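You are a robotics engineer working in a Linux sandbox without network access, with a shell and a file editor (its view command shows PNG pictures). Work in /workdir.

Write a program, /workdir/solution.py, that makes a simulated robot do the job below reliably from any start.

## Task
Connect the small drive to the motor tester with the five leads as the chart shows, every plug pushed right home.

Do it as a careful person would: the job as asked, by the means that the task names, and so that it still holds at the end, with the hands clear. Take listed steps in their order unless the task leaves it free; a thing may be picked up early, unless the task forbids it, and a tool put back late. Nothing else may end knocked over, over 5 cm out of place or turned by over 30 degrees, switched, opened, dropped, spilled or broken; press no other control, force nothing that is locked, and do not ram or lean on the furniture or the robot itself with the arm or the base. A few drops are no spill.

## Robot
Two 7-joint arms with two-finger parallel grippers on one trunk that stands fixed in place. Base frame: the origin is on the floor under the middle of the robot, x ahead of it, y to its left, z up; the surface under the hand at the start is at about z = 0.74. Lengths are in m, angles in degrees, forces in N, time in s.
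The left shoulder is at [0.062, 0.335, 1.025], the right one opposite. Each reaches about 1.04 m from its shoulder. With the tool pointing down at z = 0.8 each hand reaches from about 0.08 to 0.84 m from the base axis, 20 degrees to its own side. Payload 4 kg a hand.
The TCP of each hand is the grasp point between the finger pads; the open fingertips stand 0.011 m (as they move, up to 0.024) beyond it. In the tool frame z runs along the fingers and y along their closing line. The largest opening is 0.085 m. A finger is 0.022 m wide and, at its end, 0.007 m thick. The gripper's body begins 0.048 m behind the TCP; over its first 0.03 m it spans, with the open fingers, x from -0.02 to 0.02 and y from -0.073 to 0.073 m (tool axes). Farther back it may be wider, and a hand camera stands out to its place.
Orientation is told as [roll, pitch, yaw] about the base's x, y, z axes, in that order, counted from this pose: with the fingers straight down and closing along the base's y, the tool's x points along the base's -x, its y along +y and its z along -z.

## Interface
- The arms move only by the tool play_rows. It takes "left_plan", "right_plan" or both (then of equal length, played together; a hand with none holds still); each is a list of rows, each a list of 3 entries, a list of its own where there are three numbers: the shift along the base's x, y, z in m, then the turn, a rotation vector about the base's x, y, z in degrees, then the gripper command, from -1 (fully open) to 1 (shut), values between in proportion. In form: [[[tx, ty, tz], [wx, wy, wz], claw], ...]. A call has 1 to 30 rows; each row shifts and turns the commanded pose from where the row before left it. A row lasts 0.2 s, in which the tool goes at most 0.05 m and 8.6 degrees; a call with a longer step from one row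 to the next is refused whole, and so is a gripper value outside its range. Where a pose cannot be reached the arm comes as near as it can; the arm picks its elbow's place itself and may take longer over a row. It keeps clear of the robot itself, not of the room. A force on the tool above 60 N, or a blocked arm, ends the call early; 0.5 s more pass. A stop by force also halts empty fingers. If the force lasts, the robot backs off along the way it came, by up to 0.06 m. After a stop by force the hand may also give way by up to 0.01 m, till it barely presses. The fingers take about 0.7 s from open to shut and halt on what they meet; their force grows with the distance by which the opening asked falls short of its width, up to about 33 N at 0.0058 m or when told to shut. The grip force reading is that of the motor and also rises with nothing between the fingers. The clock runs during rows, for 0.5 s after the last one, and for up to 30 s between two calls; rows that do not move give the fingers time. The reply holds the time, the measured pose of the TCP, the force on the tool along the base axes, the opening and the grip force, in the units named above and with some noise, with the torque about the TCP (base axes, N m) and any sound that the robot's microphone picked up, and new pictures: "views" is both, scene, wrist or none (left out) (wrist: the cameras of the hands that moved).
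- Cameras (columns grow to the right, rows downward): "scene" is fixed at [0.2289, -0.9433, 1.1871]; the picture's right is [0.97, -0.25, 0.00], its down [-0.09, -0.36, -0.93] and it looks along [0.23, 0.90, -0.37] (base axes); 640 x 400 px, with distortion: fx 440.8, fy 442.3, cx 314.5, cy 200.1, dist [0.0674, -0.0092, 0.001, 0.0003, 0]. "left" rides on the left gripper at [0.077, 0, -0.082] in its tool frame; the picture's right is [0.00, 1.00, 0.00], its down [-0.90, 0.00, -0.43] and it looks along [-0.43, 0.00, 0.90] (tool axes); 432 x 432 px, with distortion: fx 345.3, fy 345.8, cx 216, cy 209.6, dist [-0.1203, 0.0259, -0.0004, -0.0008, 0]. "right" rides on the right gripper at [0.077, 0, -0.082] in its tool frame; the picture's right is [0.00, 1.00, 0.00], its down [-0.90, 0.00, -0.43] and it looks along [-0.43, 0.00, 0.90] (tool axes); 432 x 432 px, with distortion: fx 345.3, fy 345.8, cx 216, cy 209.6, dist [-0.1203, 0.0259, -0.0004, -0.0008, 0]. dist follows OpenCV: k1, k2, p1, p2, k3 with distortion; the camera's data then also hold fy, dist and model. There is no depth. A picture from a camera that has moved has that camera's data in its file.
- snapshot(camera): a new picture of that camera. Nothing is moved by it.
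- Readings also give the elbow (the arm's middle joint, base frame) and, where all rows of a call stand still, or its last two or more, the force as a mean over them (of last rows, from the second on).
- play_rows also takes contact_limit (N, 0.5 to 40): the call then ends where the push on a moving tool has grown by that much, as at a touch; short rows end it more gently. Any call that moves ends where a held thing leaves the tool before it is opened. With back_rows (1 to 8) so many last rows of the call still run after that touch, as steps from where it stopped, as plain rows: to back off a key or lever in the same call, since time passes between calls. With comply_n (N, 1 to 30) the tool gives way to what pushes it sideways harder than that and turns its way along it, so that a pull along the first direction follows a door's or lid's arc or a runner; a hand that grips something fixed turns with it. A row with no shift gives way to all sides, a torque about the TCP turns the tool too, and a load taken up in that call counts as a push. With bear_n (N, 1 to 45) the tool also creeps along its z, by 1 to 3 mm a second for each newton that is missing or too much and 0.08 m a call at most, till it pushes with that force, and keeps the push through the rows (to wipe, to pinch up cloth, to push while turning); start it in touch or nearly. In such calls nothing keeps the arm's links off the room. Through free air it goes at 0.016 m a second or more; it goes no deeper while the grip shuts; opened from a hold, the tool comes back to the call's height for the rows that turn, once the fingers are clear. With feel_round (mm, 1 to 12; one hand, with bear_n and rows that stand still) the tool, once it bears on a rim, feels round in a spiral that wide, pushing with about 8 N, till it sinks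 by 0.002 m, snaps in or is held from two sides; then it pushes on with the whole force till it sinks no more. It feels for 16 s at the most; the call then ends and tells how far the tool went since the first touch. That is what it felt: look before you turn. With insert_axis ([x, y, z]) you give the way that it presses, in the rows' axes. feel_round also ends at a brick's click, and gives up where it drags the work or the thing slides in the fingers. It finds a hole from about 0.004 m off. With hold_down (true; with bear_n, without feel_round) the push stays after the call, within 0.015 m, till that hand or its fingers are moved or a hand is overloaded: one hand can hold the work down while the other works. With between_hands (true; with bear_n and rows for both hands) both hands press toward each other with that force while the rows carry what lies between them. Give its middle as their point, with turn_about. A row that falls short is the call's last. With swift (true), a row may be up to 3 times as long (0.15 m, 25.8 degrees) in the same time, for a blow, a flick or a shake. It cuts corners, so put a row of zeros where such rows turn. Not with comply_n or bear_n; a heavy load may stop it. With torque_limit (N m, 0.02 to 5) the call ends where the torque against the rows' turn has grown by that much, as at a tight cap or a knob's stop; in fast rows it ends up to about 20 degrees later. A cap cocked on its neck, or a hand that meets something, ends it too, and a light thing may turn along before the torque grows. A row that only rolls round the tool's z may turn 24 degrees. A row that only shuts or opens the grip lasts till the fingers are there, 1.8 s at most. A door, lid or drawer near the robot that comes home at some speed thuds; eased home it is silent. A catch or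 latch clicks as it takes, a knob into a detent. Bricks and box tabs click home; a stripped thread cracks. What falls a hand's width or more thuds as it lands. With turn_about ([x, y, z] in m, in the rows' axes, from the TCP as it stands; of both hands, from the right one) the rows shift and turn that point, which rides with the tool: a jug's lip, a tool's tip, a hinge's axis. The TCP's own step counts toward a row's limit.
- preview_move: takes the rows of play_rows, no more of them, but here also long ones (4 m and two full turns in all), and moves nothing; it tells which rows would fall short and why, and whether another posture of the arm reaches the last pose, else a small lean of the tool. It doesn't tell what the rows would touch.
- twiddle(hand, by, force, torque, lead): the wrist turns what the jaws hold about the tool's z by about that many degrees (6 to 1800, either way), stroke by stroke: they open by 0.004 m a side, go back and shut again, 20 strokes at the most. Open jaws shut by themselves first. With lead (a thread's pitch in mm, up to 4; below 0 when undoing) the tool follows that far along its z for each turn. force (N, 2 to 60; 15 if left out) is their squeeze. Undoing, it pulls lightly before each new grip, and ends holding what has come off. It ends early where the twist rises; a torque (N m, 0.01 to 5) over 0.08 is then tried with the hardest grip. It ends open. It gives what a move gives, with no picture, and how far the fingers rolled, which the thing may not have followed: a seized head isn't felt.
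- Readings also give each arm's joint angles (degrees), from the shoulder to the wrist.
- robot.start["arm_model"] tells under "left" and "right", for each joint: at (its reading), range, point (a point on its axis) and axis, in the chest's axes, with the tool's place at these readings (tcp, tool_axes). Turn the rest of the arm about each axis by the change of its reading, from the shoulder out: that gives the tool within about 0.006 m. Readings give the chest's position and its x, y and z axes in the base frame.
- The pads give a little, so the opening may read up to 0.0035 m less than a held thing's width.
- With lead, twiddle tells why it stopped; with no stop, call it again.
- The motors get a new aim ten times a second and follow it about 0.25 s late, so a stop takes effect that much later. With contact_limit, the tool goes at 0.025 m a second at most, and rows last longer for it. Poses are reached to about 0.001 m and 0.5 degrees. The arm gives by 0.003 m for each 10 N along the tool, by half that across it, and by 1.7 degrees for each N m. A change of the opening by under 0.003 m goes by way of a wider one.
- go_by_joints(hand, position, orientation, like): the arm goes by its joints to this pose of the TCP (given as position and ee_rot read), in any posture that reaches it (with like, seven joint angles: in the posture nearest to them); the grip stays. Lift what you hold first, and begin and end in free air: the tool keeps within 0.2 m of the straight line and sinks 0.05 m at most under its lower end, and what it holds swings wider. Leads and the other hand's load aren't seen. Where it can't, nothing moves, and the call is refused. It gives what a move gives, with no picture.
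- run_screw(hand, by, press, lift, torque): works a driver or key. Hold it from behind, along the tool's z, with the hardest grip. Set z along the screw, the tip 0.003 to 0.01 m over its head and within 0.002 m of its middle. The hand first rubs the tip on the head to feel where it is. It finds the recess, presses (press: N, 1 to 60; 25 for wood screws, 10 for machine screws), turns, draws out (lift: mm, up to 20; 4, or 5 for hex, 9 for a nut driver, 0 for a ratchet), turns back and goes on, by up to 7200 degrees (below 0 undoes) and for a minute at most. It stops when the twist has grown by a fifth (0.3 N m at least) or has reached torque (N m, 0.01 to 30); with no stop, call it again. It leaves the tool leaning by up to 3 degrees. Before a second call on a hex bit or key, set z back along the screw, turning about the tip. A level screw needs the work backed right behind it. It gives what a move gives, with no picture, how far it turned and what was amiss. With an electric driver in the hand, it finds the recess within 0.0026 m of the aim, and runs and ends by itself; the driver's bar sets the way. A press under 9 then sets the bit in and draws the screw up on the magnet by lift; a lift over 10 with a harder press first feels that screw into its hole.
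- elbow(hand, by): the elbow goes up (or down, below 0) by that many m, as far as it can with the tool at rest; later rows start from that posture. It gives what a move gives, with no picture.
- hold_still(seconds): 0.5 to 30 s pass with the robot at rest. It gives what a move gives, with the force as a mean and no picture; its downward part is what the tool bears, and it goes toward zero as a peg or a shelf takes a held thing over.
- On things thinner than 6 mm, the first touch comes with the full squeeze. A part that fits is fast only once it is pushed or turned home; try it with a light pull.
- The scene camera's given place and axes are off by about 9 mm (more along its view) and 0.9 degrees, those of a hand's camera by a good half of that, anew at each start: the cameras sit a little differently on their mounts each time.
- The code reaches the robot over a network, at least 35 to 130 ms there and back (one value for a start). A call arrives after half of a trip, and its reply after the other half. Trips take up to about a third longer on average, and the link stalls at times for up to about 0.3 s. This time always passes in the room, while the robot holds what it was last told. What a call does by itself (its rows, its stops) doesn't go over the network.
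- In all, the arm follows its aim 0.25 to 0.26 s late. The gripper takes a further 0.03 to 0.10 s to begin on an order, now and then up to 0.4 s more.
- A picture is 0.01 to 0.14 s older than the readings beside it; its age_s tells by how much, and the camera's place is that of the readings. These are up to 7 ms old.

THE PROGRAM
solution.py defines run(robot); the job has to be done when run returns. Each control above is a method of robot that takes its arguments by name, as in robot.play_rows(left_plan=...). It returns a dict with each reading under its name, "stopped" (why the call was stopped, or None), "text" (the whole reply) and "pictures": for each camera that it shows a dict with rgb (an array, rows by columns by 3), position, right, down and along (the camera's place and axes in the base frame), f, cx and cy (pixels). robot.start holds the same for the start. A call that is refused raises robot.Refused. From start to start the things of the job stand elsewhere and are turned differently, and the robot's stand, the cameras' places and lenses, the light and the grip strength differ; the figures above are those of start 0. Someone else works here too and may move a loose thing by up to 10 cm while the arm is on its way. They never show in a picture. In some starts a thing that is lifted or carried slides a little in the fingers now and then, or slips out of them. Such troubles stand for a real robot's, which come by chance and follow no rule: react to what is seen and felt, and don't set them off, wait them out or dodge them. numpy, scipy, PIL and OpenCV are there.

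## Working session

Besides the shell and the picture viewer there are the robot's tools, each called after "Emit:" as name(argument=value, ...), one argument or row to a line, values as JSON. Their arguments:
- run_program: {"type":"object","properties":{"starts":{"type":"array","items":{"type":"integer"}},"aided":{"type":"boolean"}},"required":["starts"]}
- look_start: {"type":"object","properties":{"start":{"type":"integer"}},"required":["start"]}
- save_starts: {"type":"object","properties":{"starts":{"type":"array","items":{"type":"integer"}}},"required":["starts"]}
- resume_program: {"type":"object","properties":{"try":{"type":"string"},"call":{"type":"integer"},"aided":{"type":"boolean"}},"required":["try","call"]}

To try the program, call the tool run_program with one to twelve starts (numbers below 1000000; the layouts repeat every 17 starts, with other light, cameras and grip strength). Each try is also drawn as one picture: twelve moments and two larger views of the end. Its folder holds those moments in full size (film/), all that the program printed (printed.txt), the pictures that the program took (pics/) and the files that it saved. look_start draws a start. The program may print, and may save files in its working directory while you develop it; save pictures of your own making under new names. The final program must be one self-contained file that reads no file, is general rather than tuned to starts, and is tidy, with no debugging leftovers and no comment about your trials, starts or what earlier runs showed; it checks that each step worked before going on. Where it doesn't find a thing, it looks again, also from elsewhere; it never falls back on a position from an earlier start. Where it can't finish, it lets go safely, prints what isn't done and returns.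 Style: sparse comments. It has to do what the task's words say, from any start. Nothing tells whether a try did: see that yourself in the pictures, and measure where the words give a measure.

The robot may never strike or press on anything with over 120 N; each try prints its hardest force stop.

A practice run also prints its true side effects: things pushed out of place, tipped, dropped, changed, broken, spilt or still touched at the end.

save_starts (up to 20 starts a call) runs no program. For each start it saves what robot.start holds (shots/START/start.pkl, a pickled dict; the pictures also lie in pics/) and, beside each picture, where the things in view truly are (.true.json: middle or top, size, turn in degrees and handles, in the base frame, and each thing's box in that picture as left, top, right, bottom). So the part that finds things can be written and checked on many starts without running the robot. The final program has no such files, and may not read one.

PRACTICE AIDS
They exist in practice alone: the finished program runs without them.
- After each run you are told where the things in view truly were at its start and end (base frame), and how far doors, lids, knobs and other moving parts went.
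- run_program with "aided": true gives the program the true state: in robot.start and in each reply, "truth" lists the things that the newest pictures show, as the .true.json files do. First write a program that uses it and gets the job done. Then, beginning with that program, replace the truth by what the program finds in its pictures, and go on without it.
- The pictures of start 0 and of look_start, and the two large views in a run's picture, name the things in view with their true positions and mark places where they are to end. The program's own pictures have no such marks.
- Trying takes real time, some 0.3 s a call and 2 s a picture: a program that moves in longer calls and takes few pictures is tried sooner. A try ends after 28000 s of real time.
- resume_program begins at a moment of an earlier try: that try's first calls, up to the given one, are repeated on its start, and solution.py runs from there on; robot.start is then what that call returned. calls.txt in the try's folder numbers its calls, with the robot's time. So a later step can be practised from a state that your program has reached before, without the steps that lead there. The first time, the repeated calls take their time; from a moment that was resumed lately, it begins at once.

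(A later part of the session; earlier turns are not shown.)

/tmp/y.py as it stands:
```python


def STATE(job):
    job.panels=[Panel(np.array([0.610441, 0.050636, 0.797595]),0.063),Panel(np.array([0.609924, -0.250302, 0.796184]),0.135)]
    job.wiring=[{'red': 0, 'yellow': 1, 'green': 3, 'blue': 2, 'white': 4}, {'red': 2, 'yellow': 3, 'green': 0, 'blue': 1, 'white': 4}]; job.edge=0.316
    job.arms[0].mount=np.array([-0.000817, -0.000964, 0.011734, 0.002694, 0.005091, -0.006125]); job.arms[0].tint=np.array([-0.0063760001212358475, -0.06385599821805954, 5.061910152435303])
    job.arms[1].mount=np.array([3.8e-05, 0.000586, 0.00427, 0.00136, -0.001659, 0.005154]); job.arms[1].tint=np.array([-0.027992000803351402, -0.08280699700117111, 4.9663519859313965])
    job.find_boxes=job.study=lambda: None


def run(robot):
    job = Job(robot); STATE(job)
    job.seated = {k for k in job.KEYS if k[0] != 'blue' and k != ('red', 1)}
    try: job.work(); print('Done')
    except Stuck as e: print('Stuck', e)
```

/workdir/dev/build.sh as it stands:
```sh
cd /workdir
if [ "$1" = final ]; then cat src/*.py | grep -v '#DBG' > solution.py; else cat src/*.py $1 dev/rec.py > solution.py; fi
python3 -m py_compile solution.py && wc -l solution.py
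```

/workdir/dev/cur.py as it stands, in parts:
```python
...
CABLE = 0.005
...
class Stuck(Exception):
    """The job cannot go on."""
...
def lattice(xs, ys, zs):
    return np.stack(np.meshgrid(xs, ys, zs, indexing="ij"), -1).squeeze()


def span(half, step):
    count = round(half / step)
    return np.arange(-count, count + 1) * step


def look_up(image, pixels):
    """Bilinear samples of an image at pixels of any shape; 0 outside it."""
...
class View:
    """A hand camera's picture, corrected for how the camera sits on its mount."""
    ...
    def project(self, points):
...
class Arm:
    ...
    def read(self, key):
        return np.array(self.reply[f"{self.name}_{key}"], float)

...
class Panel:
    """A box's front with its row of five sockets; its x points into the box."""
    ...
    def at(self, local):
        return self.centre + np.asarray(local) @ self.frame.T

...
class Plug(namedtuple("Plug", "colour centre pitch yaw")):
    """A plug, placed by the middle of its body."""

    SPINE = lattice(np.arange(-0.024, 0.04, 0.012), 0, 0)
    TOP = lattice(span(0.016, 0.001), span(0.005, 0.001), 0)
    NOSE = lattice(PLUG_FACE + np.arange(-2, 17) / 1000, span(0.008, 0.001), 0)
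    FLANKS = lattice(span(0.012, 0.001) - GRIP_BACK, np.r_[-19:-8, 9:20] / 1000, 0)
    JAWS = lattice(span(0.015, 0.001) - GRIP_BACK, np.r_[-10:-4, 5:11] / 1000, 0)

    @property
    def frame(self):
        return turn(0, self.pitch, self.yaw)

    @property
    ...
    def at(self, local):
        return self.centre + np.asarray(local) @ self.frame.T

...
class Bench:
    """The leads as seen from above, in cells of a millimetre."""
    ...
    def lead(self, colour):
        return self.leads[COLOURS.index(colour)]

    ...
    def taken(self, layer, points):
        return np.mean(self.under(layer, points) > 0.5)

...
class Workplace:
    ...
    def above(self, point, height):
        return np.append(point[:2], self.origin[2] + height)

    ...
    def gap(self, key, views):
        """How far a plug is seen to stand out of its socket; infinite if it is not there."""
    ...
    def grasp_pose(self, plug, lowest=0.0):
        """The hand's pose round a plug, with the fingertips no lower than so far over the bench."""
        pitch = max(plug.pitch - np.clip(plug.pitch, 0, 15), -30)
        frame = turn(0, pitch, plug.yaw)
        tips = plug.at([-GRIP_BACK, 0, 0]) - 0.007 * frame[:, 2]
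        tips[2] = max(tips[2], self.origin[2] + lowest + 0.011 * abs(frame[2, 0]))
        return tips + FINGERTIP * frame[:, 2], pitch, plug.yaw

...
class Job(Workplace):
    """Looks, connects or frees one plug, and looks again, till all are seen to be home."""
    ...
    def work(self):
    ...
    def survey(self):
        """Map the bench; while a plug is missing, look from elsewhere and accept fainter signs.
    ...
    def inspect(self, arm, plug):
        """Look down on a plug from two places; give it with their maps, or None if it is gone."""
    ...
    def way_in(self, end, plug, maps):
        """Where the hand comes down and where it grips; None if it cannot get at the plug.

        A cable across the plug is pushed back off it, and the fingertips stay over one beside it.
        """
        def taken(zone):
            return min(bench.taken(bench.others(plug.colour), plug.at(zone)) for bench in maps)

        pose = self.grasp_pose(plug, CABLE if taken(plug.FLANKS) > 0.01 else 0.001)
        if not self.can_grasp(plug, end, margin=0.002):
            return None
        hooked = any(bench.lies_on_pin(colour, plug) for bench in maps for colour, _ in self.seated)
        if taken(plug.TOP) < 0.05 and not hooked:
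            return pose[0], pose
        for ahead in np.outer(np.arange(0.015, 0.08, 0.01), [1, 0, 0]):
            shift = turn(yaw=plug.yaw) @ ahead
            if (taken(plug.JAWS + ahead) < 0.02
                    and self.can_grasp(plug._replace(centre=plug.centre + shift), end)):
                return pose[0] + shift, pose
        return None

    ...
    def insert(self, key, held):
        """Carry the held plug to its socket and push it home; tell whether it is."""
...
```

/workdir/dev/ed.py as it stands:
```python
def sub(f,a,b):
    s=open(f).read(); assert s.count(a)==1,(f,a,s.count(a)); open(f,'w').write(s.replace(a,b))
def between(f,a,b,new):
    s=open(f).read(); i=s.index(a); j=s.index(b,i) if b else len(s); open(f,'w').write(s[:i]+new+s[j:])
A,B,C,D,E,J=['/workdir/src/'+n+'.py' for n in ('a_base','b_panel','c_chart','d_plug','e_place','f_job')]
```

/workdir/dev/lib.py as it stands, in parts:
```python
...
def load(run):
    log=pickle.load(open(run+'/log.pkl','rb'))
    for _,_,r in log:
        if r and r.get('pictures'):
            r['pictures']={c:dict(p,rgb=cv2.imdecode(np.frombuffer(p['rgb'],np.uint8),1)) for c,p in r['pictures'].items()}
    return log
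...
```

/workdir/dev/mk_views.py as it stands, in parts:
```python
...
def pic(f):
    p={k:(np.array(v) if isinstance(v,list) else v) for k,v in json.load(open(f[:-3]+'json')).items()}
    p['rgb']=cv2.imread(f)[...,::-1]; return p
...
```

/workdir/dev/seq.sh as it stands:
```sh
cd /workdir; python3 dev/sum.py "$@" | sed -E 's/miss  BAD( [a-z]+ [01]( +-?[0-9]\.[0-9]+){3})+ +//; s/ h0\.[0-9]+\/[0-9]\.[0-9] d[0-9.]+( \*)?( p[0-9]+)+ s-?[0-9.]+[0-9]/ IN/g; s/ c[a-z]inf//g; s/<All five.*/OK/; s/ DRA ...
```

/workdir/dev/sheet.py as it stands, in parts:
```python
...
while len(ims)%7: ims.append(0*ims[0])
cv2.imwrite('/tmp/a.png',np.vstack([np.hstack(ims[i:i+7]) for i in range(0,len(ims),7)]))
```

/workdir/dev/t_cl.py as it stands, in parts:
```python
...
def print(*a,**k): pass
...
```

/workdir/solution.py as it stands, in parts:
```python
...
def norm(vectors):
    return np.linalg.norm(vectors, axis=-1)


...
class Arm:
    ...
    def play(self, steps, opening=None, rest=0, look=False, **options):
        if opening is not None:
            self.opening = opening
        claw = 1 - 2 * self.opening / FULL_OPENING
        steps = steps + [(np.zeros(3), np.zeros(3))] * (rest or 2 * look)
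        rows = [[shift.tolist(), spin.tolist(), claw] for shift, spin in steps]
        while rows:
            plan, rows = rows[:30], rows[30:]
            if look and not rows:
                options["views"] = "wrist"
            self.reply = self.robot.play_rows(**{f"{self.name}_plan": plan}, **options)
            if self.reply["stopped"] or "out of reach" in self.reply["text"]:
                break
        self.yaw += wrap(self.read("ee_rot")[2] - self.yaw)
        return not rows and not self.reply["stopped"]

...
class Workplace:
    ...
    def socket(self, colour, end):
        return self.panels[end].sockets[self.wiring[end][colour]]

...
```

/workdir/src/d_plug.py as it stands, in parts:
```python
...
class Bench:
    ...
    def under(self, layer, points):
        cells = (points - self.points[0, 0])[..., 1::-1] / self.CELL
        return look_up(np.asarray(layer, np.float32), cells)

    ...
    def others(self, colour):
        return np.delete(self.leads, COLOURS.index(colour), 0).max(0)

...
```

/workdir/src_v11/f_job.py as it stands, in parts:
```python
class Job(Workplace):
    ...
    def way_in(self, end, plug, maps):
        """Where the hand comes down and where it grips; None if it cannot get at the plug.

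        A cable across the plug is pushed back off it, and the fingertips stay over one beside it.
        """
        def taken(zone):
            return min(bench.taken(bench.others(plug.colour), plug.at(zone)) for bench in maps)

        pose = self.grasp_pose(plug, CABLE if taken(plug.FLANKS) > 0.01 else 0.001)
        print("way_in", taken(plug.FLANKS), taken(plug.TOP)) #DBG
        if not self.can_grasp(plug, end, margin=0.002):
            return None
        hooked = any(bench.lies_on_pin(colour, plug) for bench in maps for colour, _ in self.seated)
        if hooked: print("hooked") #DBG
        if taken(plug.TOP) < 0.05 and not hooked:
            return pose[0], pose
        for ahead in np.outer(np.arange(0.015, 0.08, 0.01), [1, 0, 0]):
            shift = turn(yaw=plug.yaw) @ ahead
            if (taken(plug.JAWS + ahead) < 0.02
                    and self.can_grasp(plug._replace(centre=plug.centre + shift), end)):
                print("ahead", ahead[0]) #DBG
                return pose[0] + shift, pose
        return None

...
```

Emit:
resume_program(
  try="049_start7009",
  call=230,
  aided=true,
)

```text
start 7009: the program ran to its end; ended at 971 s after 141 calls; force stops 0; side effects: none; picture: runs/051_start7009/film.png
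truly, at the start (base frame, m): blue lead middle [0.337, -0.039, 0.743]; blue plug middle [0.343, 0.243, 0.747], turned -1.0 degrees; blue plug middle [0.332, -0.321, 0.747], turned 179.0 degrees; white lead middle [0.403, -0.04, 0.743]; white plug middle [0.403, 0.239, 0.747], turned 0.0 degrees; white plug middle [0.404, -0.32, 0.747], turned -180.0 degrees; red lead middle [0.535, -0.196, 0.743]; red plug middle [0.573, 0.082, 0.747], turned -1.0 degrees; red plug middle [0.487, -0.473, 0.747], turned 174.0 degrees; green lead middle [0.522, -0.092, 0.746]; green plug middle [0.484, 0.184, 0.747], turned -7.0 degrees; green plug middle [0.588, -0.363, 0.747], turned -173.0 degrees; yellow lead middle [0.486, 0.013, 0.745]; yellow plug middle [0.498, 0.293, 0.747], turned -178.0 degrees; yellow plug middle [0.521, -0.254, 0.753], turned 30.0 degrees
truly, at the end (base frame, m): blue lead middle [0.459, -0.075, 0.768]; blue plug middle [0.596, 0.05, 0.796], turned -90.0 degrees; blue plug middle [0.596, -0.205, 0.796], turned -90.0 degrees; white lead middle [0.485, -0.175, 0.762]; white plug middle [0.593, -0.04, 0.796], turned -90.0 degrees; white plug middle [0.593, -0.34, 0.795], turned -90.0 degrees; red lead middle [0.492, -0.064, 0.763]; red plug middle [0.596, 0.14, 0.796], turned -90.0 degrees; red plug middle [0.596, -0.25, 0.796], turned -90.0 degrees; green lead middle [0.488, -0.119, 0.774]; green plug middle [0.596, 0.005, 0.796], turned 90.0 degrees; green plug middle [0.596, -0.16, 0.796], turned -89.0 degrees; yellow lead middle [0.497, -0.101, 0.766]; yellow plug middle [0.596, 0.095, 0.796], turned 90.0 degrees; yellow plug middle [0.596, -0.295, 0.796], turned 90.0 degrees
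Done
```

```bash
cd /workdir && cp dev/final_v11.py solution.py; sed -n '1,22p' runs/051_start7009/moves.txt | sed -E 's/\[-?[0-9]+(, -?[0-9]+){6}\]//; s/play_rows//' | cut -c1-200; grep '>>>' runs/051_start7009/moves.txt | grep -E 'ahead|pick|way_in|next|check .*white|snag' | cut -c1-120
```

```text
1 snapshot None (1)  ['taken']
2 snapshot None (1)  ['taken']
>>> SURVEY 1 edge 0.316 missing []  
>>> order red1 blue1 blue0 0.84
>>> next ('red', 1) [ 0.5182 -0.3358  0.7474] -94
3  616.3 (6) {'views': 'wrist'} r [0.5446, -0.3907, 0.8797] [0.0, 12.0, -93.9] [0.8, -0.8, 1.1] 0.0853  
4  618.1 (2) {'views': 'wrist'} r [0.4837, -0.3881, 0.883] [0.0, 12.0, -93.9] [0.2, -0.4, -0.3] 0.0853  
>>> inspect [1.31 1.32] [0.94 0.94 0.82 0.82] [err [0.5 0.2 0.7] dyaw -0.3 pitch 1.2 tilt 90]
>>> way_in 0.21818181818181817 0.02203856749311295
5  620.6 (2)  r [0.5195, -0.3323, 0.8801] [0.2, 0.2, -94.3] [0.1, -0.3, 0.0] 0.0215  
6  621.8 (2)  r [0.5179, -0.3342, 0.7982] [-0.1, -0.3, -94.4] [0.4, 0.1, 1.5] 0.0215  
7  622.8 (2) {'contact_limit': 5} r [0.5196, -0.3324, 0.7897] [0.1, 0.3, -94.4] [-0.1, -0.4, 3.0] 0.0215  
8  624.3 (4) {'contact_limit': 5} r [0.5209, -0.3329, 0.7842] [0.5, -0.1, -94.4] [-0.2, -0.2, 4.3] 0.0207  ['stopped in row 5 (right hand): the force on the tool changed by as much as was asked; the c
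>>> pick failed -0.00019671414395158087 -0.012295983854316975 0.0207 0.7842
9  625.2 (3)  r [0.5186, -0.3327, 0.7842] [0.2, 0.1, -94.4] [-1.0, 0.0, 2.3] 0.0261  
10  626.2 (2)  r [0.5192, -0.3317, 0.8074] [0.1, 0.1, -94.4] [-0.6, 0.0, 0.3] 0.0261  
11  627.5 (2)  r [0.5187, -0.3319, 0.8075] [0.0, 0.1, -94.4] [-2.6, -0.2, 0.4] 0.0601  
12  637.5 (8) {'contact_limit': 4} r [0.5188, -0.3308, 1.041] [0.1, 0.1, -94.4] [0.4, -0.5, -0.1] 0.0602  
13  641.0 (3)  r [0.4198, -0.3421, 1.1495] [-0.3, 2.7, -3.0] [0.5, -0.7, -0.5] 0.0848  
14 snapshot None (1)  ['taken']
15 snapshot None (1)  ['taken']
>>> SURVEY 2 edge 0.316 missing []  
>>> next ('red', 1) [ 0.5182 -0.3358  0.7474] -94
>>> way_in 0.21818181818181817 0.02203856749311295
>>> pick failed -0.00019671414395158087 -0.012295983854316975 0.0207 0.7842
>>> next ('blue', 1) [ 0.3322 -0.3168  0.7474] -90
>>> way_in 0.0 0.0
>>> next ('red', 1) [ 0.5192 -0.3348  0.7474] -90
>>> next ('red', 1) [ 0.4812 -0.3378  0.7474] -96
>>> way_in 0.08 0.0
>>> pick failed 0.0003941939579817904 -0.005280301876701792 0.0217 0.7772
>>> check ('white', 1) 0.0013931121714033106
>>> next ('blue', 0) [0.3432 0.2252 0.7474] 90
>>> way_in 0.0 0.0
>>> next ('red', 1) [ 0.4802 -0.3398  0.7474] -90
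>>> way_in 0.09454545454545454 0.0
>>> pick failed -0.0007986347633439587 -0.0023787695594933364 0.0211 0.7743
>>> next ('red', 1) [ 0.4782 -0.3398  0.7474] -90
>>> next ('red', 1) [ 0.4522 -0.3178  0.7474] -90
>>> way_in 0.016363636363636365 0.0
>>> check ('white', 0) 0.00023957588106348062
>>> check ('white', 1) 0.0008332492680218562
```

```bash
cd /workdir && cat > dev/mk_insp.py <<'EOF'
"""All close inspections of recorded dev runs: plug, pictures, outcome."""
import sys,re,glob,pickle,json,os,numpy as np
sys.path.insert(0,'dev')
import cur as S
from mk_views import pic,R
V=pickle.load(open('dev/views.pkl','rb'))
def mkjob(S,r):
    job=S.Job(R); job.panels=[S.Panel(*p) for p in r['panels']]; job.edge=r['edge']; job.wiring=r['wiring']
    for a,(m,t) in zip(job.arms,r['cal']): a.mount,a.tint=m,t
    return job
def one(r):
    job=mkjob(S,r); out=[]
    first=int(os.path.basename(r['pairs'][0][0])[:3])
    fs=[f for f in sorted(glob.glob(r['run']+'/pics/*.png')) if int(os.path.basename(f)[:3])>first and 'scene' not in f]
    J=[json.load(open(f[:-3]+'json')) for f in fs]
    isin=[abs(j['position'][2]-0.977)<0.012 and abs(j['along'][2]+np.cos(np.radians(13.6)))<0.006 for j in J]
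    i=0
    while i<len(fs)-1:
        if not(isin[i] and isin[i+1]): i+=1; continue
        end=int('right' in os.path.basename(fs[i])); arm=job.arms[end]
        views=[S.View(pic(f),arm.mount,arm.tint) for f in fs[i:i+2]]
        c=job.above((np.array(J[i]['position'])+J[i+1]['position'])/2,S.PLUG_RADIUS); yaw=np.degrees(np.arctan2(*J[i]['along'][1::-1]))
        b=S.Bench(views[:1],c,0.22,0.22,job.is_open)
        col=max(S.COLOURS,key=lambda k:b.taken(b.lead(k),S.Plug(k,c,0,yaw).at(S.Plug.TOP+[0.004,0,0])))
        q=list(views); arm.look_at=lambda *a:q.pop(0)
        seen=job.inspect(arm,S.Plug(col,c,0.0,yaw))
        nxt=[k for k in range(i+2,len(fs)) if arm.name in os.path.basename(fs[k])]
        ok=bool(nxt) and J[nxt[0]]['position'][2]<0.94
        if seen: out.append(dict(run=r['run'],files=fs[i:i+2],end=end,plug=tuple(seen[0]),ok=ok))
        i+=2
    return out
if __name__=='__main__':
    from multiprocessing import Pool
    res=sum(Pool(2).map(one,V),[]); pickle.dump(res,open('dev/insp.pkl','wb')); print(len(res),sum(not x['ok'] for x in res))
EOF
time OMP_NUM_THREADS=1 timeout 570 python3 - <<'EOF'
import sys,time; sys.path.insert(0,'dev')
from mk_insp import *
t=time.time(); res=one([r for r in V if '049_start7009' in r['run']][0]); print(time.time()-t)
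for x in res: print(x['files'][0][-14:],x['plug'][0],x['ok'])
EOF
```

```text
22.511289596557617
/055_right.png yellow False
/072_right.png green True
s/099_left.png green True
s/124_left.png white True
/133_right.png white True
s/172_left.png red True
/196_right.png yellow False
/225_right.png yellow True
s/249_left.png yellow True
/272_right.png red False
/309_right.png red False
/323_right.png blue True
s/347_left.png blue True
/371_right.png red False
/393_right.png red True
real	0m23.488s
user	0m21.629s
sys	0m1.812s
```

```bash
cd /workdir && OMP_NUM_THREADS=1 python3 dev/mk_insp.py
```

```text
653 70
```

```bash
cd /workdir && cat > dev/t_insp.py <<'EOF'
import sys,pickle,cv2,numpy as np
sys.path.insert(0,'dev')
from mk_insp import *
I=pickle.load(open('dev/insp.pkl','rb')); RV={r['run']:r for r in V}
def maps(x,S=S):
    job=mkjob(S,RV[x['run']]); arm=job.arms[x['end']]; p=S.Plug(*x['plug'])
    views=[S.View(pic(f),arm.mount,arm.tint) for f in x['files']]
    return job,p,views,[S.Bench([v],job.above(p.centre,S.PLUG_RADIUS),0.22,0.22,job.is_open) for v in views]
def feat(x):
    job,p,views,M=maps(x)
    t=lambda z:min(b.taken(b.others(p.colour),p.at(z)) for b in M)
    return dict(fl=t(p.FLANKS),top=t(p.TOP),own=max(b.taken(b.lead(p.colour),p.at(p.TOP)) for b in M),l=t(p.FLANKS[:,:11]),r=t(p.FLANKS[:,11:]))
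def show(x,S=S,txt=''):
    job,p,views,M=maps(x,S); G=p.at(S.lattice(-S.span(0.045,0.0005),-S.span(0.03,0.0005),0)); out=[]
    out.append(S.look_up(views[0].rgb,views[0].project(G))[...,::-1])
    b=M[0]; out.append(np.clip(sum(b.under(l,G)[...,None]*c for l,c in zip(b.leads,np.array([[0,0,255],[0,220,255],[0,200,0],[255,90,40],[255,255,255]]))),0,255).astype(np.uint8))
    im=np.ascontiguousarray(np.hstack(out)); cv2.putText(im,x['run'][-4:]+' '+os.path.basename(x['files'][0])[:3]+' '+txt,(2,12),0,0.42,(255,255,255),1); return im
def sheet(ims,cols=7):
    while len(ims)%cols: ims.append(0*ims[0])
    cv2.imwrite('/tmp/a.png',np.vstack([np.hstack(ims[i:i+cols]) for i in range(0,len(ims),cols)]))
if __name__=='__main__':
    from multiprocessing import Pool
    F=Pool(2).map(feat,I)
    for x,f in zip(I,F): x.update(f)
    pickle.dump(I,open('dev/insp.pkl','wb'))
    print(np.percentile([x['own'] for x in I],[0,1,2,3,5,10,50]))
    L=sorted(I,key=lambda x:x['own'])[:35]
    sheet([show(x,txt='%s o%.2f t%.2f'%('ok' if x['ok'] else 'NO',x['own'],x['top'])) for x in L])
EOF
time OMP_NUM_THREADS=1 python3 dev/t_insp.py
```

```text
[0.61157025 0.79625344 0.82380165 0.85157025 0.87878788 0.95096419
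 1.        ]
real	0m30.925s
user	0m49.297s
sys	0m7.138s
```

View /tmp/a.png

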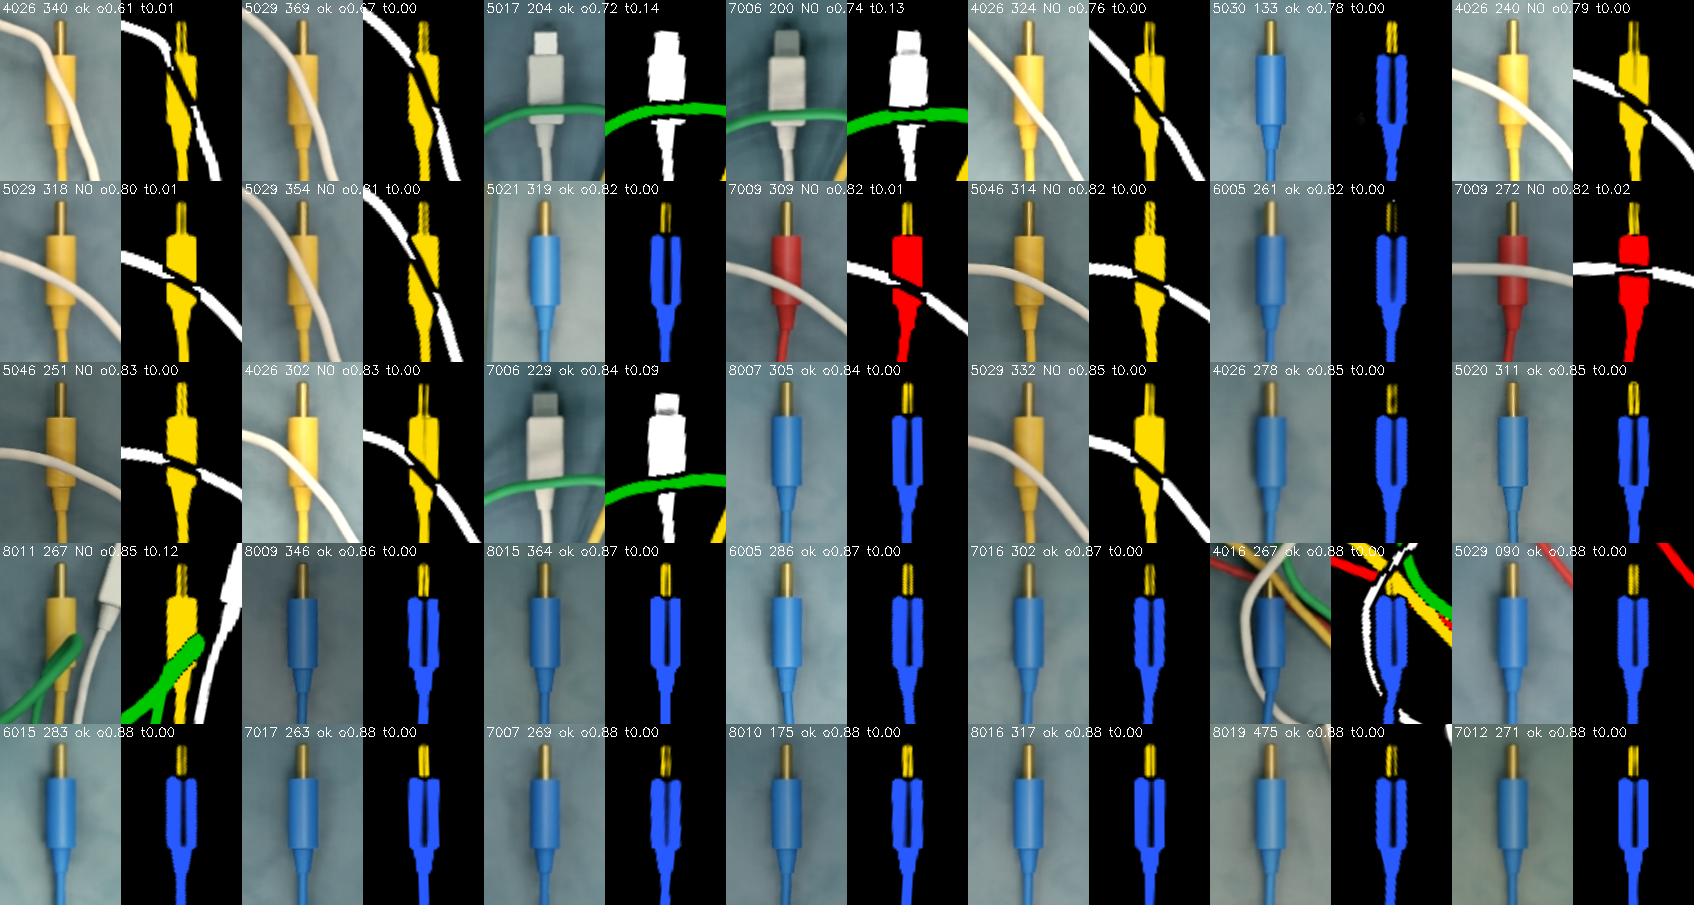

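```bash
cd /workdir && cat > /tmp/t.py <<'EOF'
import sys; sys.path.insert(0,'dev')
from t_insp import *
Z=S.lattice(S.span(0.016,0.001),np.r_[-5,-4,4,5]/1000,0)
def f2(x):
    job,p,views,M=maps(x)
    return 1-max(b.taken(b.lead(p.colour),p.at(Z)) for b in M)
if __name__=='__main__':
    from multiprocessing import Pool
    for x,g in zip(I,Pool(2).map(f2,I)): x['gap']=g
    L=sorted(I,key=lambda x:-x['gap']); print(np.round([x['gap'] for x in L[:45]],2))
    sheet([show(x,txt='%s g%.2f t%.2f'%('ok' if x['ok'] else 'NO',x['gap'],x['top'])) for x in L[14:28]]+[show(x,txt='NO g%.2f f%.2f'%(x['gap'],x['fl'])) for x in L[28:] if not x['ok'] and x['fl']>0.01][:28])
    import collections
    print(collections.Counter((x['fl']>0.01,x['ok']) for x in L[18:]))
EOF
OMP_NUM_THREADS=1 python3 /tmp/t.py
```

```text
[0.35 0.28 0.26 0.26 0.22 0.21 0.19 0.19 0.18 0.18 0.17 0.17 0.17 0.16
 0.14 0.13 0.11 0.08 0.07 0.03 0.02 0.01 0.01 0.   0.   0.   0.   0.
 0.   0.   0.   0.   0.   0.   0.   0.   0.   0.   0.   0.   0.   0.
 0.   0.   0.  ]
Counter({(np.False_, True): 484, (np.True_, True): 95, (np.False_, False): 36, (np.True_, False): 20})
```

View /tmp/a.png

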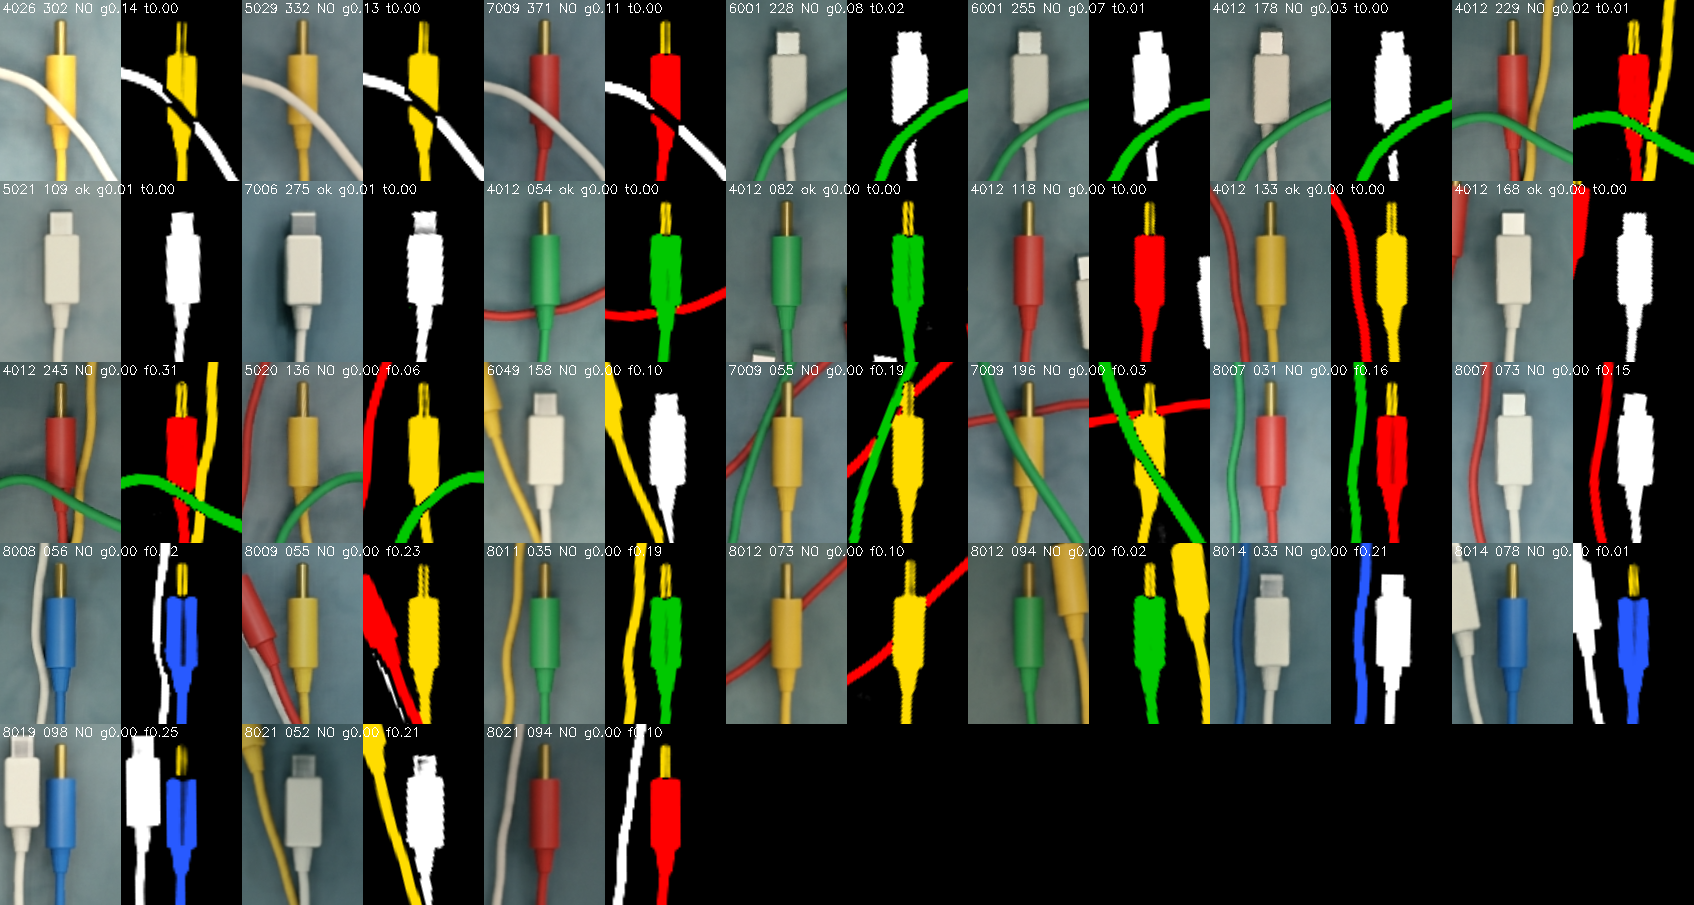

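```bash
cd /workdir && cat > /tmp/t.py <<'EOF'
import sys; sys.path.insert(0,'dev')
from t_insp import *
Z=np.vstack([S.lattice(S.span(0.016,0.001),[-0.0045,0.0045],0),S.lattice(np.arange(-22,-16)/1000,[-0.003,0.003],0)])
Z2=S.lattice(np.arange(-22,17)/1000,[-0.0035,0.0035],0)
def f2(x):
    job,p,views,M=maps(x)
    return [1-max(b.taken(b.lead(p.colour),p.at(z)) for b in M) for z in (Z,Z2)]
if __name__=='__main__':
    from multiprocessing import Pool
    for x,g in zip(I,Pool(2).map(f2,I)): x['gap'],x['g2']=g
    for k in ('gap','g2'):
        L=sorted(I,key=lambda x:-x[k]); print(k,[(x['run'][-4:],x['files'][0].split('/')[-1][:3],x['plug'][0][0],round(float(x[k]),2),round(float(x['fl']),2),int(x['ok'])) for x in L[15:36]])
EOF
OMP_NUM_THREADS=1 python3 /tmp/t.py
```

```text
gap [('6001', '144', 'r', 0.15, 0.0, 1), ('7009', '309', 'r', 0.15, 0.13, 0), ('4012', '229', 'r', 0.14, 0.33, 0), ('5046', '251', 'y', 0.14, 0.19, 0), ('7009', '272', 'r', 0.14, 0.22, 0), ('4012', '178', 'w', 0.13, 0.09, 0), ('5046', '314', 'y', 0.13, 0.19, 0), ('4012', '243', 'r', 0.05, 0.31, 0), ('5020', '217', 'r', 0.05, 0.1, 1), ('4012', '205', 'w', 0.01, 0.02, 1), ('5020', '136', 'y', 0.01, 0.06, 0), ('7006', '275', 'w', 0.01, 0.0, 1), ('4012', '054', 'g', 0.0, 0.02, 1), ('4012', '082', 'g', 0.0, 0.0, 1), ('4012', '118', 'r', 0.0, 0.0, 0), ('4012', '133', 'y', 0.0, 0.19, 1), ('4012', '168', 'w', 0.0, 0.0, 1), ('4012', '257', 'r', 0.0, 0.0, 1), ('4012', '281', 'y', 0.0, 0.0, 1), ('4012', '307', 'b', 0.0, 0.0, 1), ('4012', '339', 'r', 0.0, 0.13, 1)]
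g2 [('5046', '314', 'y', 0.15, 0.19, 0), ('7009', '272', 'r', 0.15, 0.22, 0), ('7009', '309', 'r', 0.15, 0.13, 0), ('5046', '251', 'y', 0.14, 0.19, 0), ('6001', '144', 'r', 0.14, 0.0, 1), ('4012', '178', 'w', 0.12, 0.09, 0), ('4012', '229', 'r', 0.12, 0.33, 0), ('4021', '225', 'w', 0.06, 0.0, 1), ('5020', '217', 'r', 0.06, 0.1, 1), ('4012', '243', 'r', 0.05, 0.31, 0), ('6016', '354', 'w', 0.05, 0.0, 1), ('4012', '205', 'w', 0.03, 0.02, 1), ('5020', '136', 'y', 0.03, 0.06, 0), ('5021', '109', 'w', 0.03, 0.0, 1), ('4027', '291', 'w', 0.01, 0.0, 1), ('6015', '161', 'w', 0.01, 0.11, 1), ('6049', '199', 'w', 0.01, 0.16, 1), ('7009', '196', 'y', 0.01, 0.03, 0), ('4012', '054', 'g', 0.0, 0.02, 1), ('4012', '082', 'g', 0.0, 0.0, 1), ('4012', '118', 'r', 0.0, 0.0, 0)]
```

```bash
cd /workdir && python3 - <<'EOF'
exec(open('dev/ed.py').read())
sub(D,'''    NOSE = lattice(''','''    SHOULDERS = np.vstack([lattice(span(0.016, 0.001), [-0.0045, 0.0045], 0),
                           lattice(np.arange(-22, -16) / 1000, [-0.003, 0.003], 0)])
    NOSE = lattice(''')
sub(J,'''        pose = self.grasp_pose(plug, CABLE if taken(plug.FLANKS) > 0.01 else 0.001)
''','''        flanked = taken(plug.FLANKS) > 0.01
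        bare = max(bench.taken(bench.lead(plug.colour), plug.at(plug.SHOULDERS)) for bench in maps)
        crossed = taken(plug.TOP) > 0.05 or (flanked and bare < 0.96)
        pose = self.grasp_pose(plug, CABLE if flanked else 0.001)
''')
sub(J,'''        if taken(plug.TOP) < 0.05 and not hooked:''','''        if not (crossed or hooked):''')
EOF
cat > dev/x_res.py <<'EOF'


def run(robot):
    job = Job(robot); STATE(job)
    job.seated = set(SEATED)
    real = job.deliver
    def deliver(key, *a):
        real(key, *a)
        if key == GOAL and key in job.seated: job.survey(); raise Stuck('goal reached')
    job.deliver = deliver
    global PATIENCE
    PATIENCE = 10
    try: job.work(); print('Done')
    except Stuck as e: print('Stuck', e)
EOF
cat > dev/mk_res.py <<'EOF'
"""python3 dev/mk_res.py RUN PICNO colour end: build for resuming at the survey before that picture."""
import sys,os; sys.path.insert(0,'dev')
from mk_insp import *
r=[r for r in V if sys.argv[1] in r['run']][0]; job=mkjob(S,r)
num=lambda f:int(os.path.basename(f)[:3])
k=max(i for i,p in enumerate(r['pairs']) if num(p[0])<int(sys.argv[2]))
snaps=[int(l.split()[0]) for l in open(r['run']+'/calls.txt') if 'snapshot' in l]
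views=[S.View(pic(f),*c) for f,c in zip(r['pairs'][k],r['cal'])]
seated=[key for key in job.KEYS if job.gap(key,[views[key[1]]])<0.004]
L=lambda x: f'np.array({np.round(x,6).tolist()})'
s='\n\ndef STATE(job):\n    job.panels=[%s]\n'%','.join(f'Panel({L(p.centre)},{p.yaw:.3f})' for p in job.panels)
s+=f'    job.wiring={job.wiring}; job.edge={job.edge:.3f}\n'
for i,a in enumerate(job.arms): s+=f'    job.arms[{i}].mount={L(a.mount)}; job.arms[{i}].tint={L(a.tint)}\n'
s+=f'    job.find_boxes=job.study=lambda: None\nSEATED={seated}\nGOAL={(sys.argv[3],int(sys.argv[4]))}\n'
open('/tmp/y.py','w').write(s+open('dev/x_res.py').read()); os.system('sh dev/build.sh /tmp/y.py')
print(r['run'],'call',snaps[2*k]-1,len(snaps),2*len(r['pairs']),seated)
EOF
cat src/*.py | grep -v '#DBG' > dev/cur.py; python3 dev/mk_res.py 049_start7009 272 red 1
```

```text
1536 solution.py
runs/049_start7009 call 230 38 38 [('red', 0), ('yellow', 0), ('yellow', 1), ('green', 0), ('green', 1), ('white', 0), ('white', 1)]
```

Emit:
resume_program(
  try="049_start7009",
  call=230,
  aided=true,
)

```text
start 7009: the program ran to its end; ended at 725 s after 45 calls; force stops 0; side effects: none; picture: runs/052_start7009/film.png
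truly, at the start (base frame, m): blue lead middle [0.337, -0.039, 0.743]; blue plug middle [0.343, 0.243, 0.747], turned -1.0 degrees; blue plug middle [0.332, -0.321, 0.747], turned 179.0 degrees; white lead middle [0.403, -0.04, 0.743]; white plug middle [0.403, 0.239, 0.747], turned 0.0 degrees; white plug middle [0.404, -0.32, 0.747], turned -180.0 degrees; red lead middle [0.535, -0.196, 0.743]; red plug middle [0.573, 0.082, 0.747], turned -1.0 degrees; red plug middle [0.487, -0.473, 0.747], turned 174.0 degrees; green lead middle [0.522, -0.092, 0.746]; green plug middle [0.484, 0.184, 0.747], turned -7.0 degrees; green plug middle [0.588, -0.363, 0.747], turned -173.0 degrees; yellow lead middle [0.486, 0.013, 0.745]; yellow plug middle [0.498, 0.293, 0.747], turned -178.0 degrees; yellow plug middle [0.521, -0.254, 0.753], turned 30.0 degrees
truly, at the end (base frame, m): blue lead middle [0.337, -0.039, 0.743]; blue plug middle [0.343, 0.243, 0.747], turned -1.0 degrees; blue plug middle [0.332, -0.321, 0.747], turned 179.0 degrees; white lead middle [0.478, -0.157, 0.77]; white plug middle [0.593, -0.04, 0.796], turned -90.0 degrees; white plug middle [0.592, -0.338, 0.797], turned -93.0 degrees; red lead middle [0.5, -0.071, 0.765]; red plug middle [0.596, 0.14, 0.796], turned -90.0 degrees; red plug middle [0.596, -0.25, 0.796], turned -90.0 degrees; green lead middle [0.465, -0.1, 0.77]; green plug middle [0.596, 0.005, 0.796], turned 90.0 degrees; green plug middle [0.596, -0.16, 0.796], turned -89.0 degrees; yellow lead middle [0.494, -0.095, 0.778]; yellow plug middle [0.596, 0.095, 0.796], turned 90.0 degrees; yellow plug middle [0.596, -0.295, 0.796], turned 90.0 degrees
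Stuck goal reached
```

```bash
cd /workdir && sed -n '5,24p' runs/052*/moves.txt | sed -E 's/\[-?[0-9]+(, -?[0-9]+){6}\]//; s/play_rows//' | cut -c1-150; sh dev/seq.sh runs/052*; python3 dev/mk_res.py 044_start5029 318 yellow 1
```

```text
>>> next ('red', 1) [ 0.5182 -0.3358  0.7474] -94
3  617.4 (6) {'views': 'wrist'} r [0.5442, -0.3899, 0.8804] [0.0, 11.9, -94.1] [-0.1, 0.3, 0.0] 0.0853  
4  619.1 (2) {'views': 'wrist'} r [0.4841, -0.3893, 0.8823] [-0.1, 11.9, -94.1] [0.2, 0.4, 0.0] 0.0853  
>>> inspect [1.32 1.32] [0.94 0.94 0.82 0.82] [err [0.6 0.2 1.3] dyaw -0.3 pitch 1.3 tilt 90]
>>> way_in 0.22181818181818183 0.02203856749311295
>>> ahead 0.045000000000000005
5  621.9 (2)  r [0.5161, -0.3771, 0.8801] [0.2, 0.1, -94.1] [0.1, 0.4, 0.6] 0.0217  
6  623.1 (1)  r [0.5146, -0.3787, 0.7982] [-0.3, 0.2, -94.2] [0.5, 0.0, -0.5] 0.0217  
7  624.1 (1) {'contact_limit': 5} r [0.5151, -0.3772, 0.7881] [0.2, 0.0, -94.2] [-0.9, -0.5, 0.3] 0.0217  
8  628.1 (6) {'contact_limit': 5} r [0.5177, -0.3427, 0.7694] [0.3, 0.1, -94.8] [-0.7, -1.4, 0.3] 0.0212  ['stopped in row 17 (right hand): the force 
>>> pick failed -0.010054442659184464 0.002478443266156323 0.0212 0.7694
9  629.3 (3)  r [0.5162, -0.3426, 0.7684] [0.0, -0.2, -94.5] [-5.0, -2.3, 1.2] 0.025  
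10  630.2 (3)  r [0.5191, -0.341, 0.7936] [0.0, -0.3, -94.4] [0.1, -1.2, -0.3] 0.0262  
11  631.6 (3)  r [0.5186, -0.3413, 0.7934] [-0.1, -0.3, -94.5] [-1.9, -1.3, -1.3] 0.0594  
12  642.1 (9) {'contact_limit': 4} r [0.518, -0.3421, 1.0416] [0.0, -0.3, -94.5] [0.6, 0.7, 0.6] 0.0603  
13  645.6 (3)  r [0.4199, -0.3391, 1.1488] [0.1, 3.3, -3.0] [-0.4, -0.8, 0.0] 0.0854  
14 snapshot None (1)  ['taken']
15 snapshot None (1)  ['taken']
>>> SURVEY 2 edge 0.316 missing []  
>>> next ('red', 1) [ 0.5182 -0.3378  0.7474] -90

== runs/052_start7009 | 1 red1 w0.22/0.02 <ahead 0.0450> <pick failed -0.0100 0.0024 0.0212 0.7694> | 2 red1~5.1 | 3 red1 IN | 4 <Stuck goal reached> | 
1536 solution.py
runs/044_start5029 call 273 40 40 [('red', 0), ('red', 1), ('yellow', 0), ('green', 0), ('green', 1), ('blue', 0), ('blue', 1), ('white', 0), ('white', 1)]
```

Emit:
resume_program(
  try="044_start5029",
  call=273,
  aided=true,
)

```text
start 5029: the program ran to its end; ended at 750 s after 27 calls; force stops 0; side effects: none; picture: runs/053_start5029/film.png
truly, at the start (base frame, m): blue lead middle [0.284, 0.023, 0.743]; blue plug middle [0.27, 0.304, 0.747], turned 3.0 degrees; blue plug middle [0.298, -0.259, 0.747], turned -177.0 degrees; white lead middle [0.424, -0.055, 0.744]; white plug middle [0.469, 0.22, 0.748], turned -15.0 degrees; white plug middle [0.387, -0.332, 0.747], turned 172.0 degrees; red lead middle [0.39, 0.107, 0.743]; red plug middle [0.392, 0.389, 0.747], turned 0.0 degrees; red plug middle [0.388, -0.175, 0.747], turned 180.0 degrees; green lead middle [0.545, -0.118, 0.743]; green plug middle [0.548, 0.164, 0.747], turned -1.0 degrees; green plug middle [0.542, -0.4, 0.747], turned 179.0 degrees; yellow lead middle [0.458, 0.02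, 0.743]; yellow plug middle [0.451, 0.301, 0.747], turned -6.0 degrees; yellow plug middle [0.466, -0.262, 0.747], turned -179.0 degrees
truly, at the end (base frame, m): blue lead middle [0.411, 0.009, 0.763]; blue plug middle [0.546, 0.15, 0.796], turned -90.0 degrees; blue plug middle [0.546, -0.105, 0.796], turned -89.0 degrees; white lead middle [0.432, -0.056, 0.769]; white plug middle [0.543, 0.06, 0.796], turned -90.0 degrees; white plug middle [0.543, -0.24, 0.796], turned -91.0 degrees; red lead middle [0.439, 0.037, 0.774]; red plug middle [0.546, 0.24, 0.796], turned -90.0 degrees; red plug middle [0.546, -0.15, 0.796], turned -90.0 degrees; green lead middle [0.496, -0.035, 0.774]; green plug middle [0.546, 0.105, 0.796], turned -90.0 degrees; green plug middle [0.546, -0.06, 0.796], turned -90.0 degrees; yellow lead middle [0.442, 0.004, 0.769]; yellow plug middle [0.546, 0.195, 0.796], turned -90.0 degrees; yellow plug middle [0.546, -0.195, 0.796], turned -90.0 degrees
Stuck goal reached
```

```bash
cd /workdir && sed -n '8,17p' runs/053*/moves.txt | sed -E 's/\[-?[0-9]+(, -?[0-9]+){6}\]//; s/play_rows//' | cut -c1-150; sh dev/seq.sh runs/053*; python3 dev/mk_res.py 043_start4012 229 red 0; python3 dev/mk_res.py 044_start5046 251 yellow 1; python3 dev/mk_res.py 048_start6001 255 white 0; ls runs/043_start4012/pics/229* runs/044_start5046/pics/251*
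```

```text
>>> check ('blue', 1) -0.00029476724216121527
>>> check ('white', 1) 0.00022470310770989564
5  703.6 (3)  r [0.3704, -0.2438, 1.1486] [0.4, 2.6, -3.2] [0.3, -1.0, 1.2] 0.0849  
>>> SURVEY 1 edge 0.314 missing []  
>>> order yellow1 0.2
>>> next ('yellow', 1) [ 0.4492 -0.2305  0.7473] -90
6  708.6 (6) {'views': 'wrist'} r [0.4791, -0.2841, 0.8839] [-0.4, 12.4, -89.9] [0.1, -0.4, 0.7] 0.0849  
7  710.4 (3) {'views': 'wrist'} r [0.4186, -0.2824, 0.8805] [0.0, 12.1, -90.3] [0.3, -0.1, -0.5] 0.0849  
>>> inspect [1.3  1.32] [0.93 0.93 0.83 0.84] [err [ 0.5 -0.2  0.2] dyaw 0.7 pitch 0.5 tilt 90]
>>> way_in 0.14 0.0027548209366391185

== runs/053_start5029 | .... | 1 yellow1 w0.14/0.00 <ahead 0.015> IN | 2 <Stuck goal reached> | 
1536 solution.py
runs/043_start4012 call 190 36 36 [('yellow', 1), ('green', 0), ('green', 1), ('white', 0), ('white', 1)]
1536 solution.py
runs/044_start5046 call 211 32 32 [('red', 0), ('red', 1), ('yellow', 0), ('green', 0), ('green', 1), ('white', 0), ('white', 1)]
1536 solution.py
runs/048_start6001 call 214 30 30 [('red', 0), ('red', 1), ('yellow', 0), ('yellow', 1), ('green', 0), ('green', 1), ('white', 1)]
runs/043_start4012/pics/229_left.json
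runs/043_start4012/pics/229_left.png
runs/044_start5046/pics/251_right.json
runs/044_start5046/pics/251_right.png
```

```bash
cd /workdir && python3 - <<'EOF'
exec(open('dev/ed.py').read())
sub(J,'''        for ahead in np.outer(np.arange(0.015, 0.08, 0.01), [1, 0, 0]):
''','''        # Close to its socket a cable cannot give way far.
        give = min([norm(plug.centre - self.socket(*key)) - 0.08 for key in self.seated], default=1)
        farthest = min(give + 0.01 * self.drags[plug.colour, end], 0.08)
        for ahead in np.outer(np.arange(0.015, farthest, 0.01), [1, 0, 0]):
''')
EOF
sed -n '/def way_in/,/def take(/p' src/f_job.py; sh dev/build.sh final; awk 'length>100' solution.py; sh dev/build.sh dev/scramble.py
```

```text
    def way_in(self, end, plug, maps):
        """Where the hand comes down and where it grips; None if it cannot get at the plug.

        A cable across the plug is pushed back off it, and the fingertips stay over one beside it.
        """
        def taken(zone):
            return min(bench.taken(bench.others(plug.colour), plug.at(zone)) for bench in maps)

        flanked = taken(plug.FLANKS) > 0.01
        bare = max(bench.taken(bench.lead(plug.colour), plug.at(plug.SHOULDERS)) for bench in maps)
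        crossed = taken(plug.TOP) > 0.05 or (flanked and bare < 0.96)
        pose = self.grasp_pose(plug, CABLE if flanked else 0.001)
        print("way_in", taken(plug.FLANKS), taken(plug.TOP)) #DBG
        if not self.can_grasp(plug, end, margin=0.002):
            return None
        hooked = any(bench.lies_on_pin(colour, plug) for bench in maps for colour, _ in self.seated)
        if hooked: print("hooked") #DBG
        if not (crossed or hooked):
            return pose[0], pose
        # Close to its socket a cable cannot give way far.
        give = min([norm(plug.centre - self.socket(*key)) - 0.08 for key in self.seated], default=1)
        farthest = min(give + 0.01 * self.drags[plug.colour, end], 0.08)
        for ahead in np.outer(np.arange(0.015, farthest, 0.01), [1, 0, 0]):
            shift = turn(yaw=plug.yaw) @ ahead
            if (taken(plug.JAWS + ahead) < 0.02
                    and self.can_grasp(plug._replace(centre=plug.centre + shift), end)):
                print("ahead", ahead[0]) #DBG
                return pose[0] + shift, pose
        return None

    def take(self, key, plug):
1440 solution.py
1544 solution.py
```

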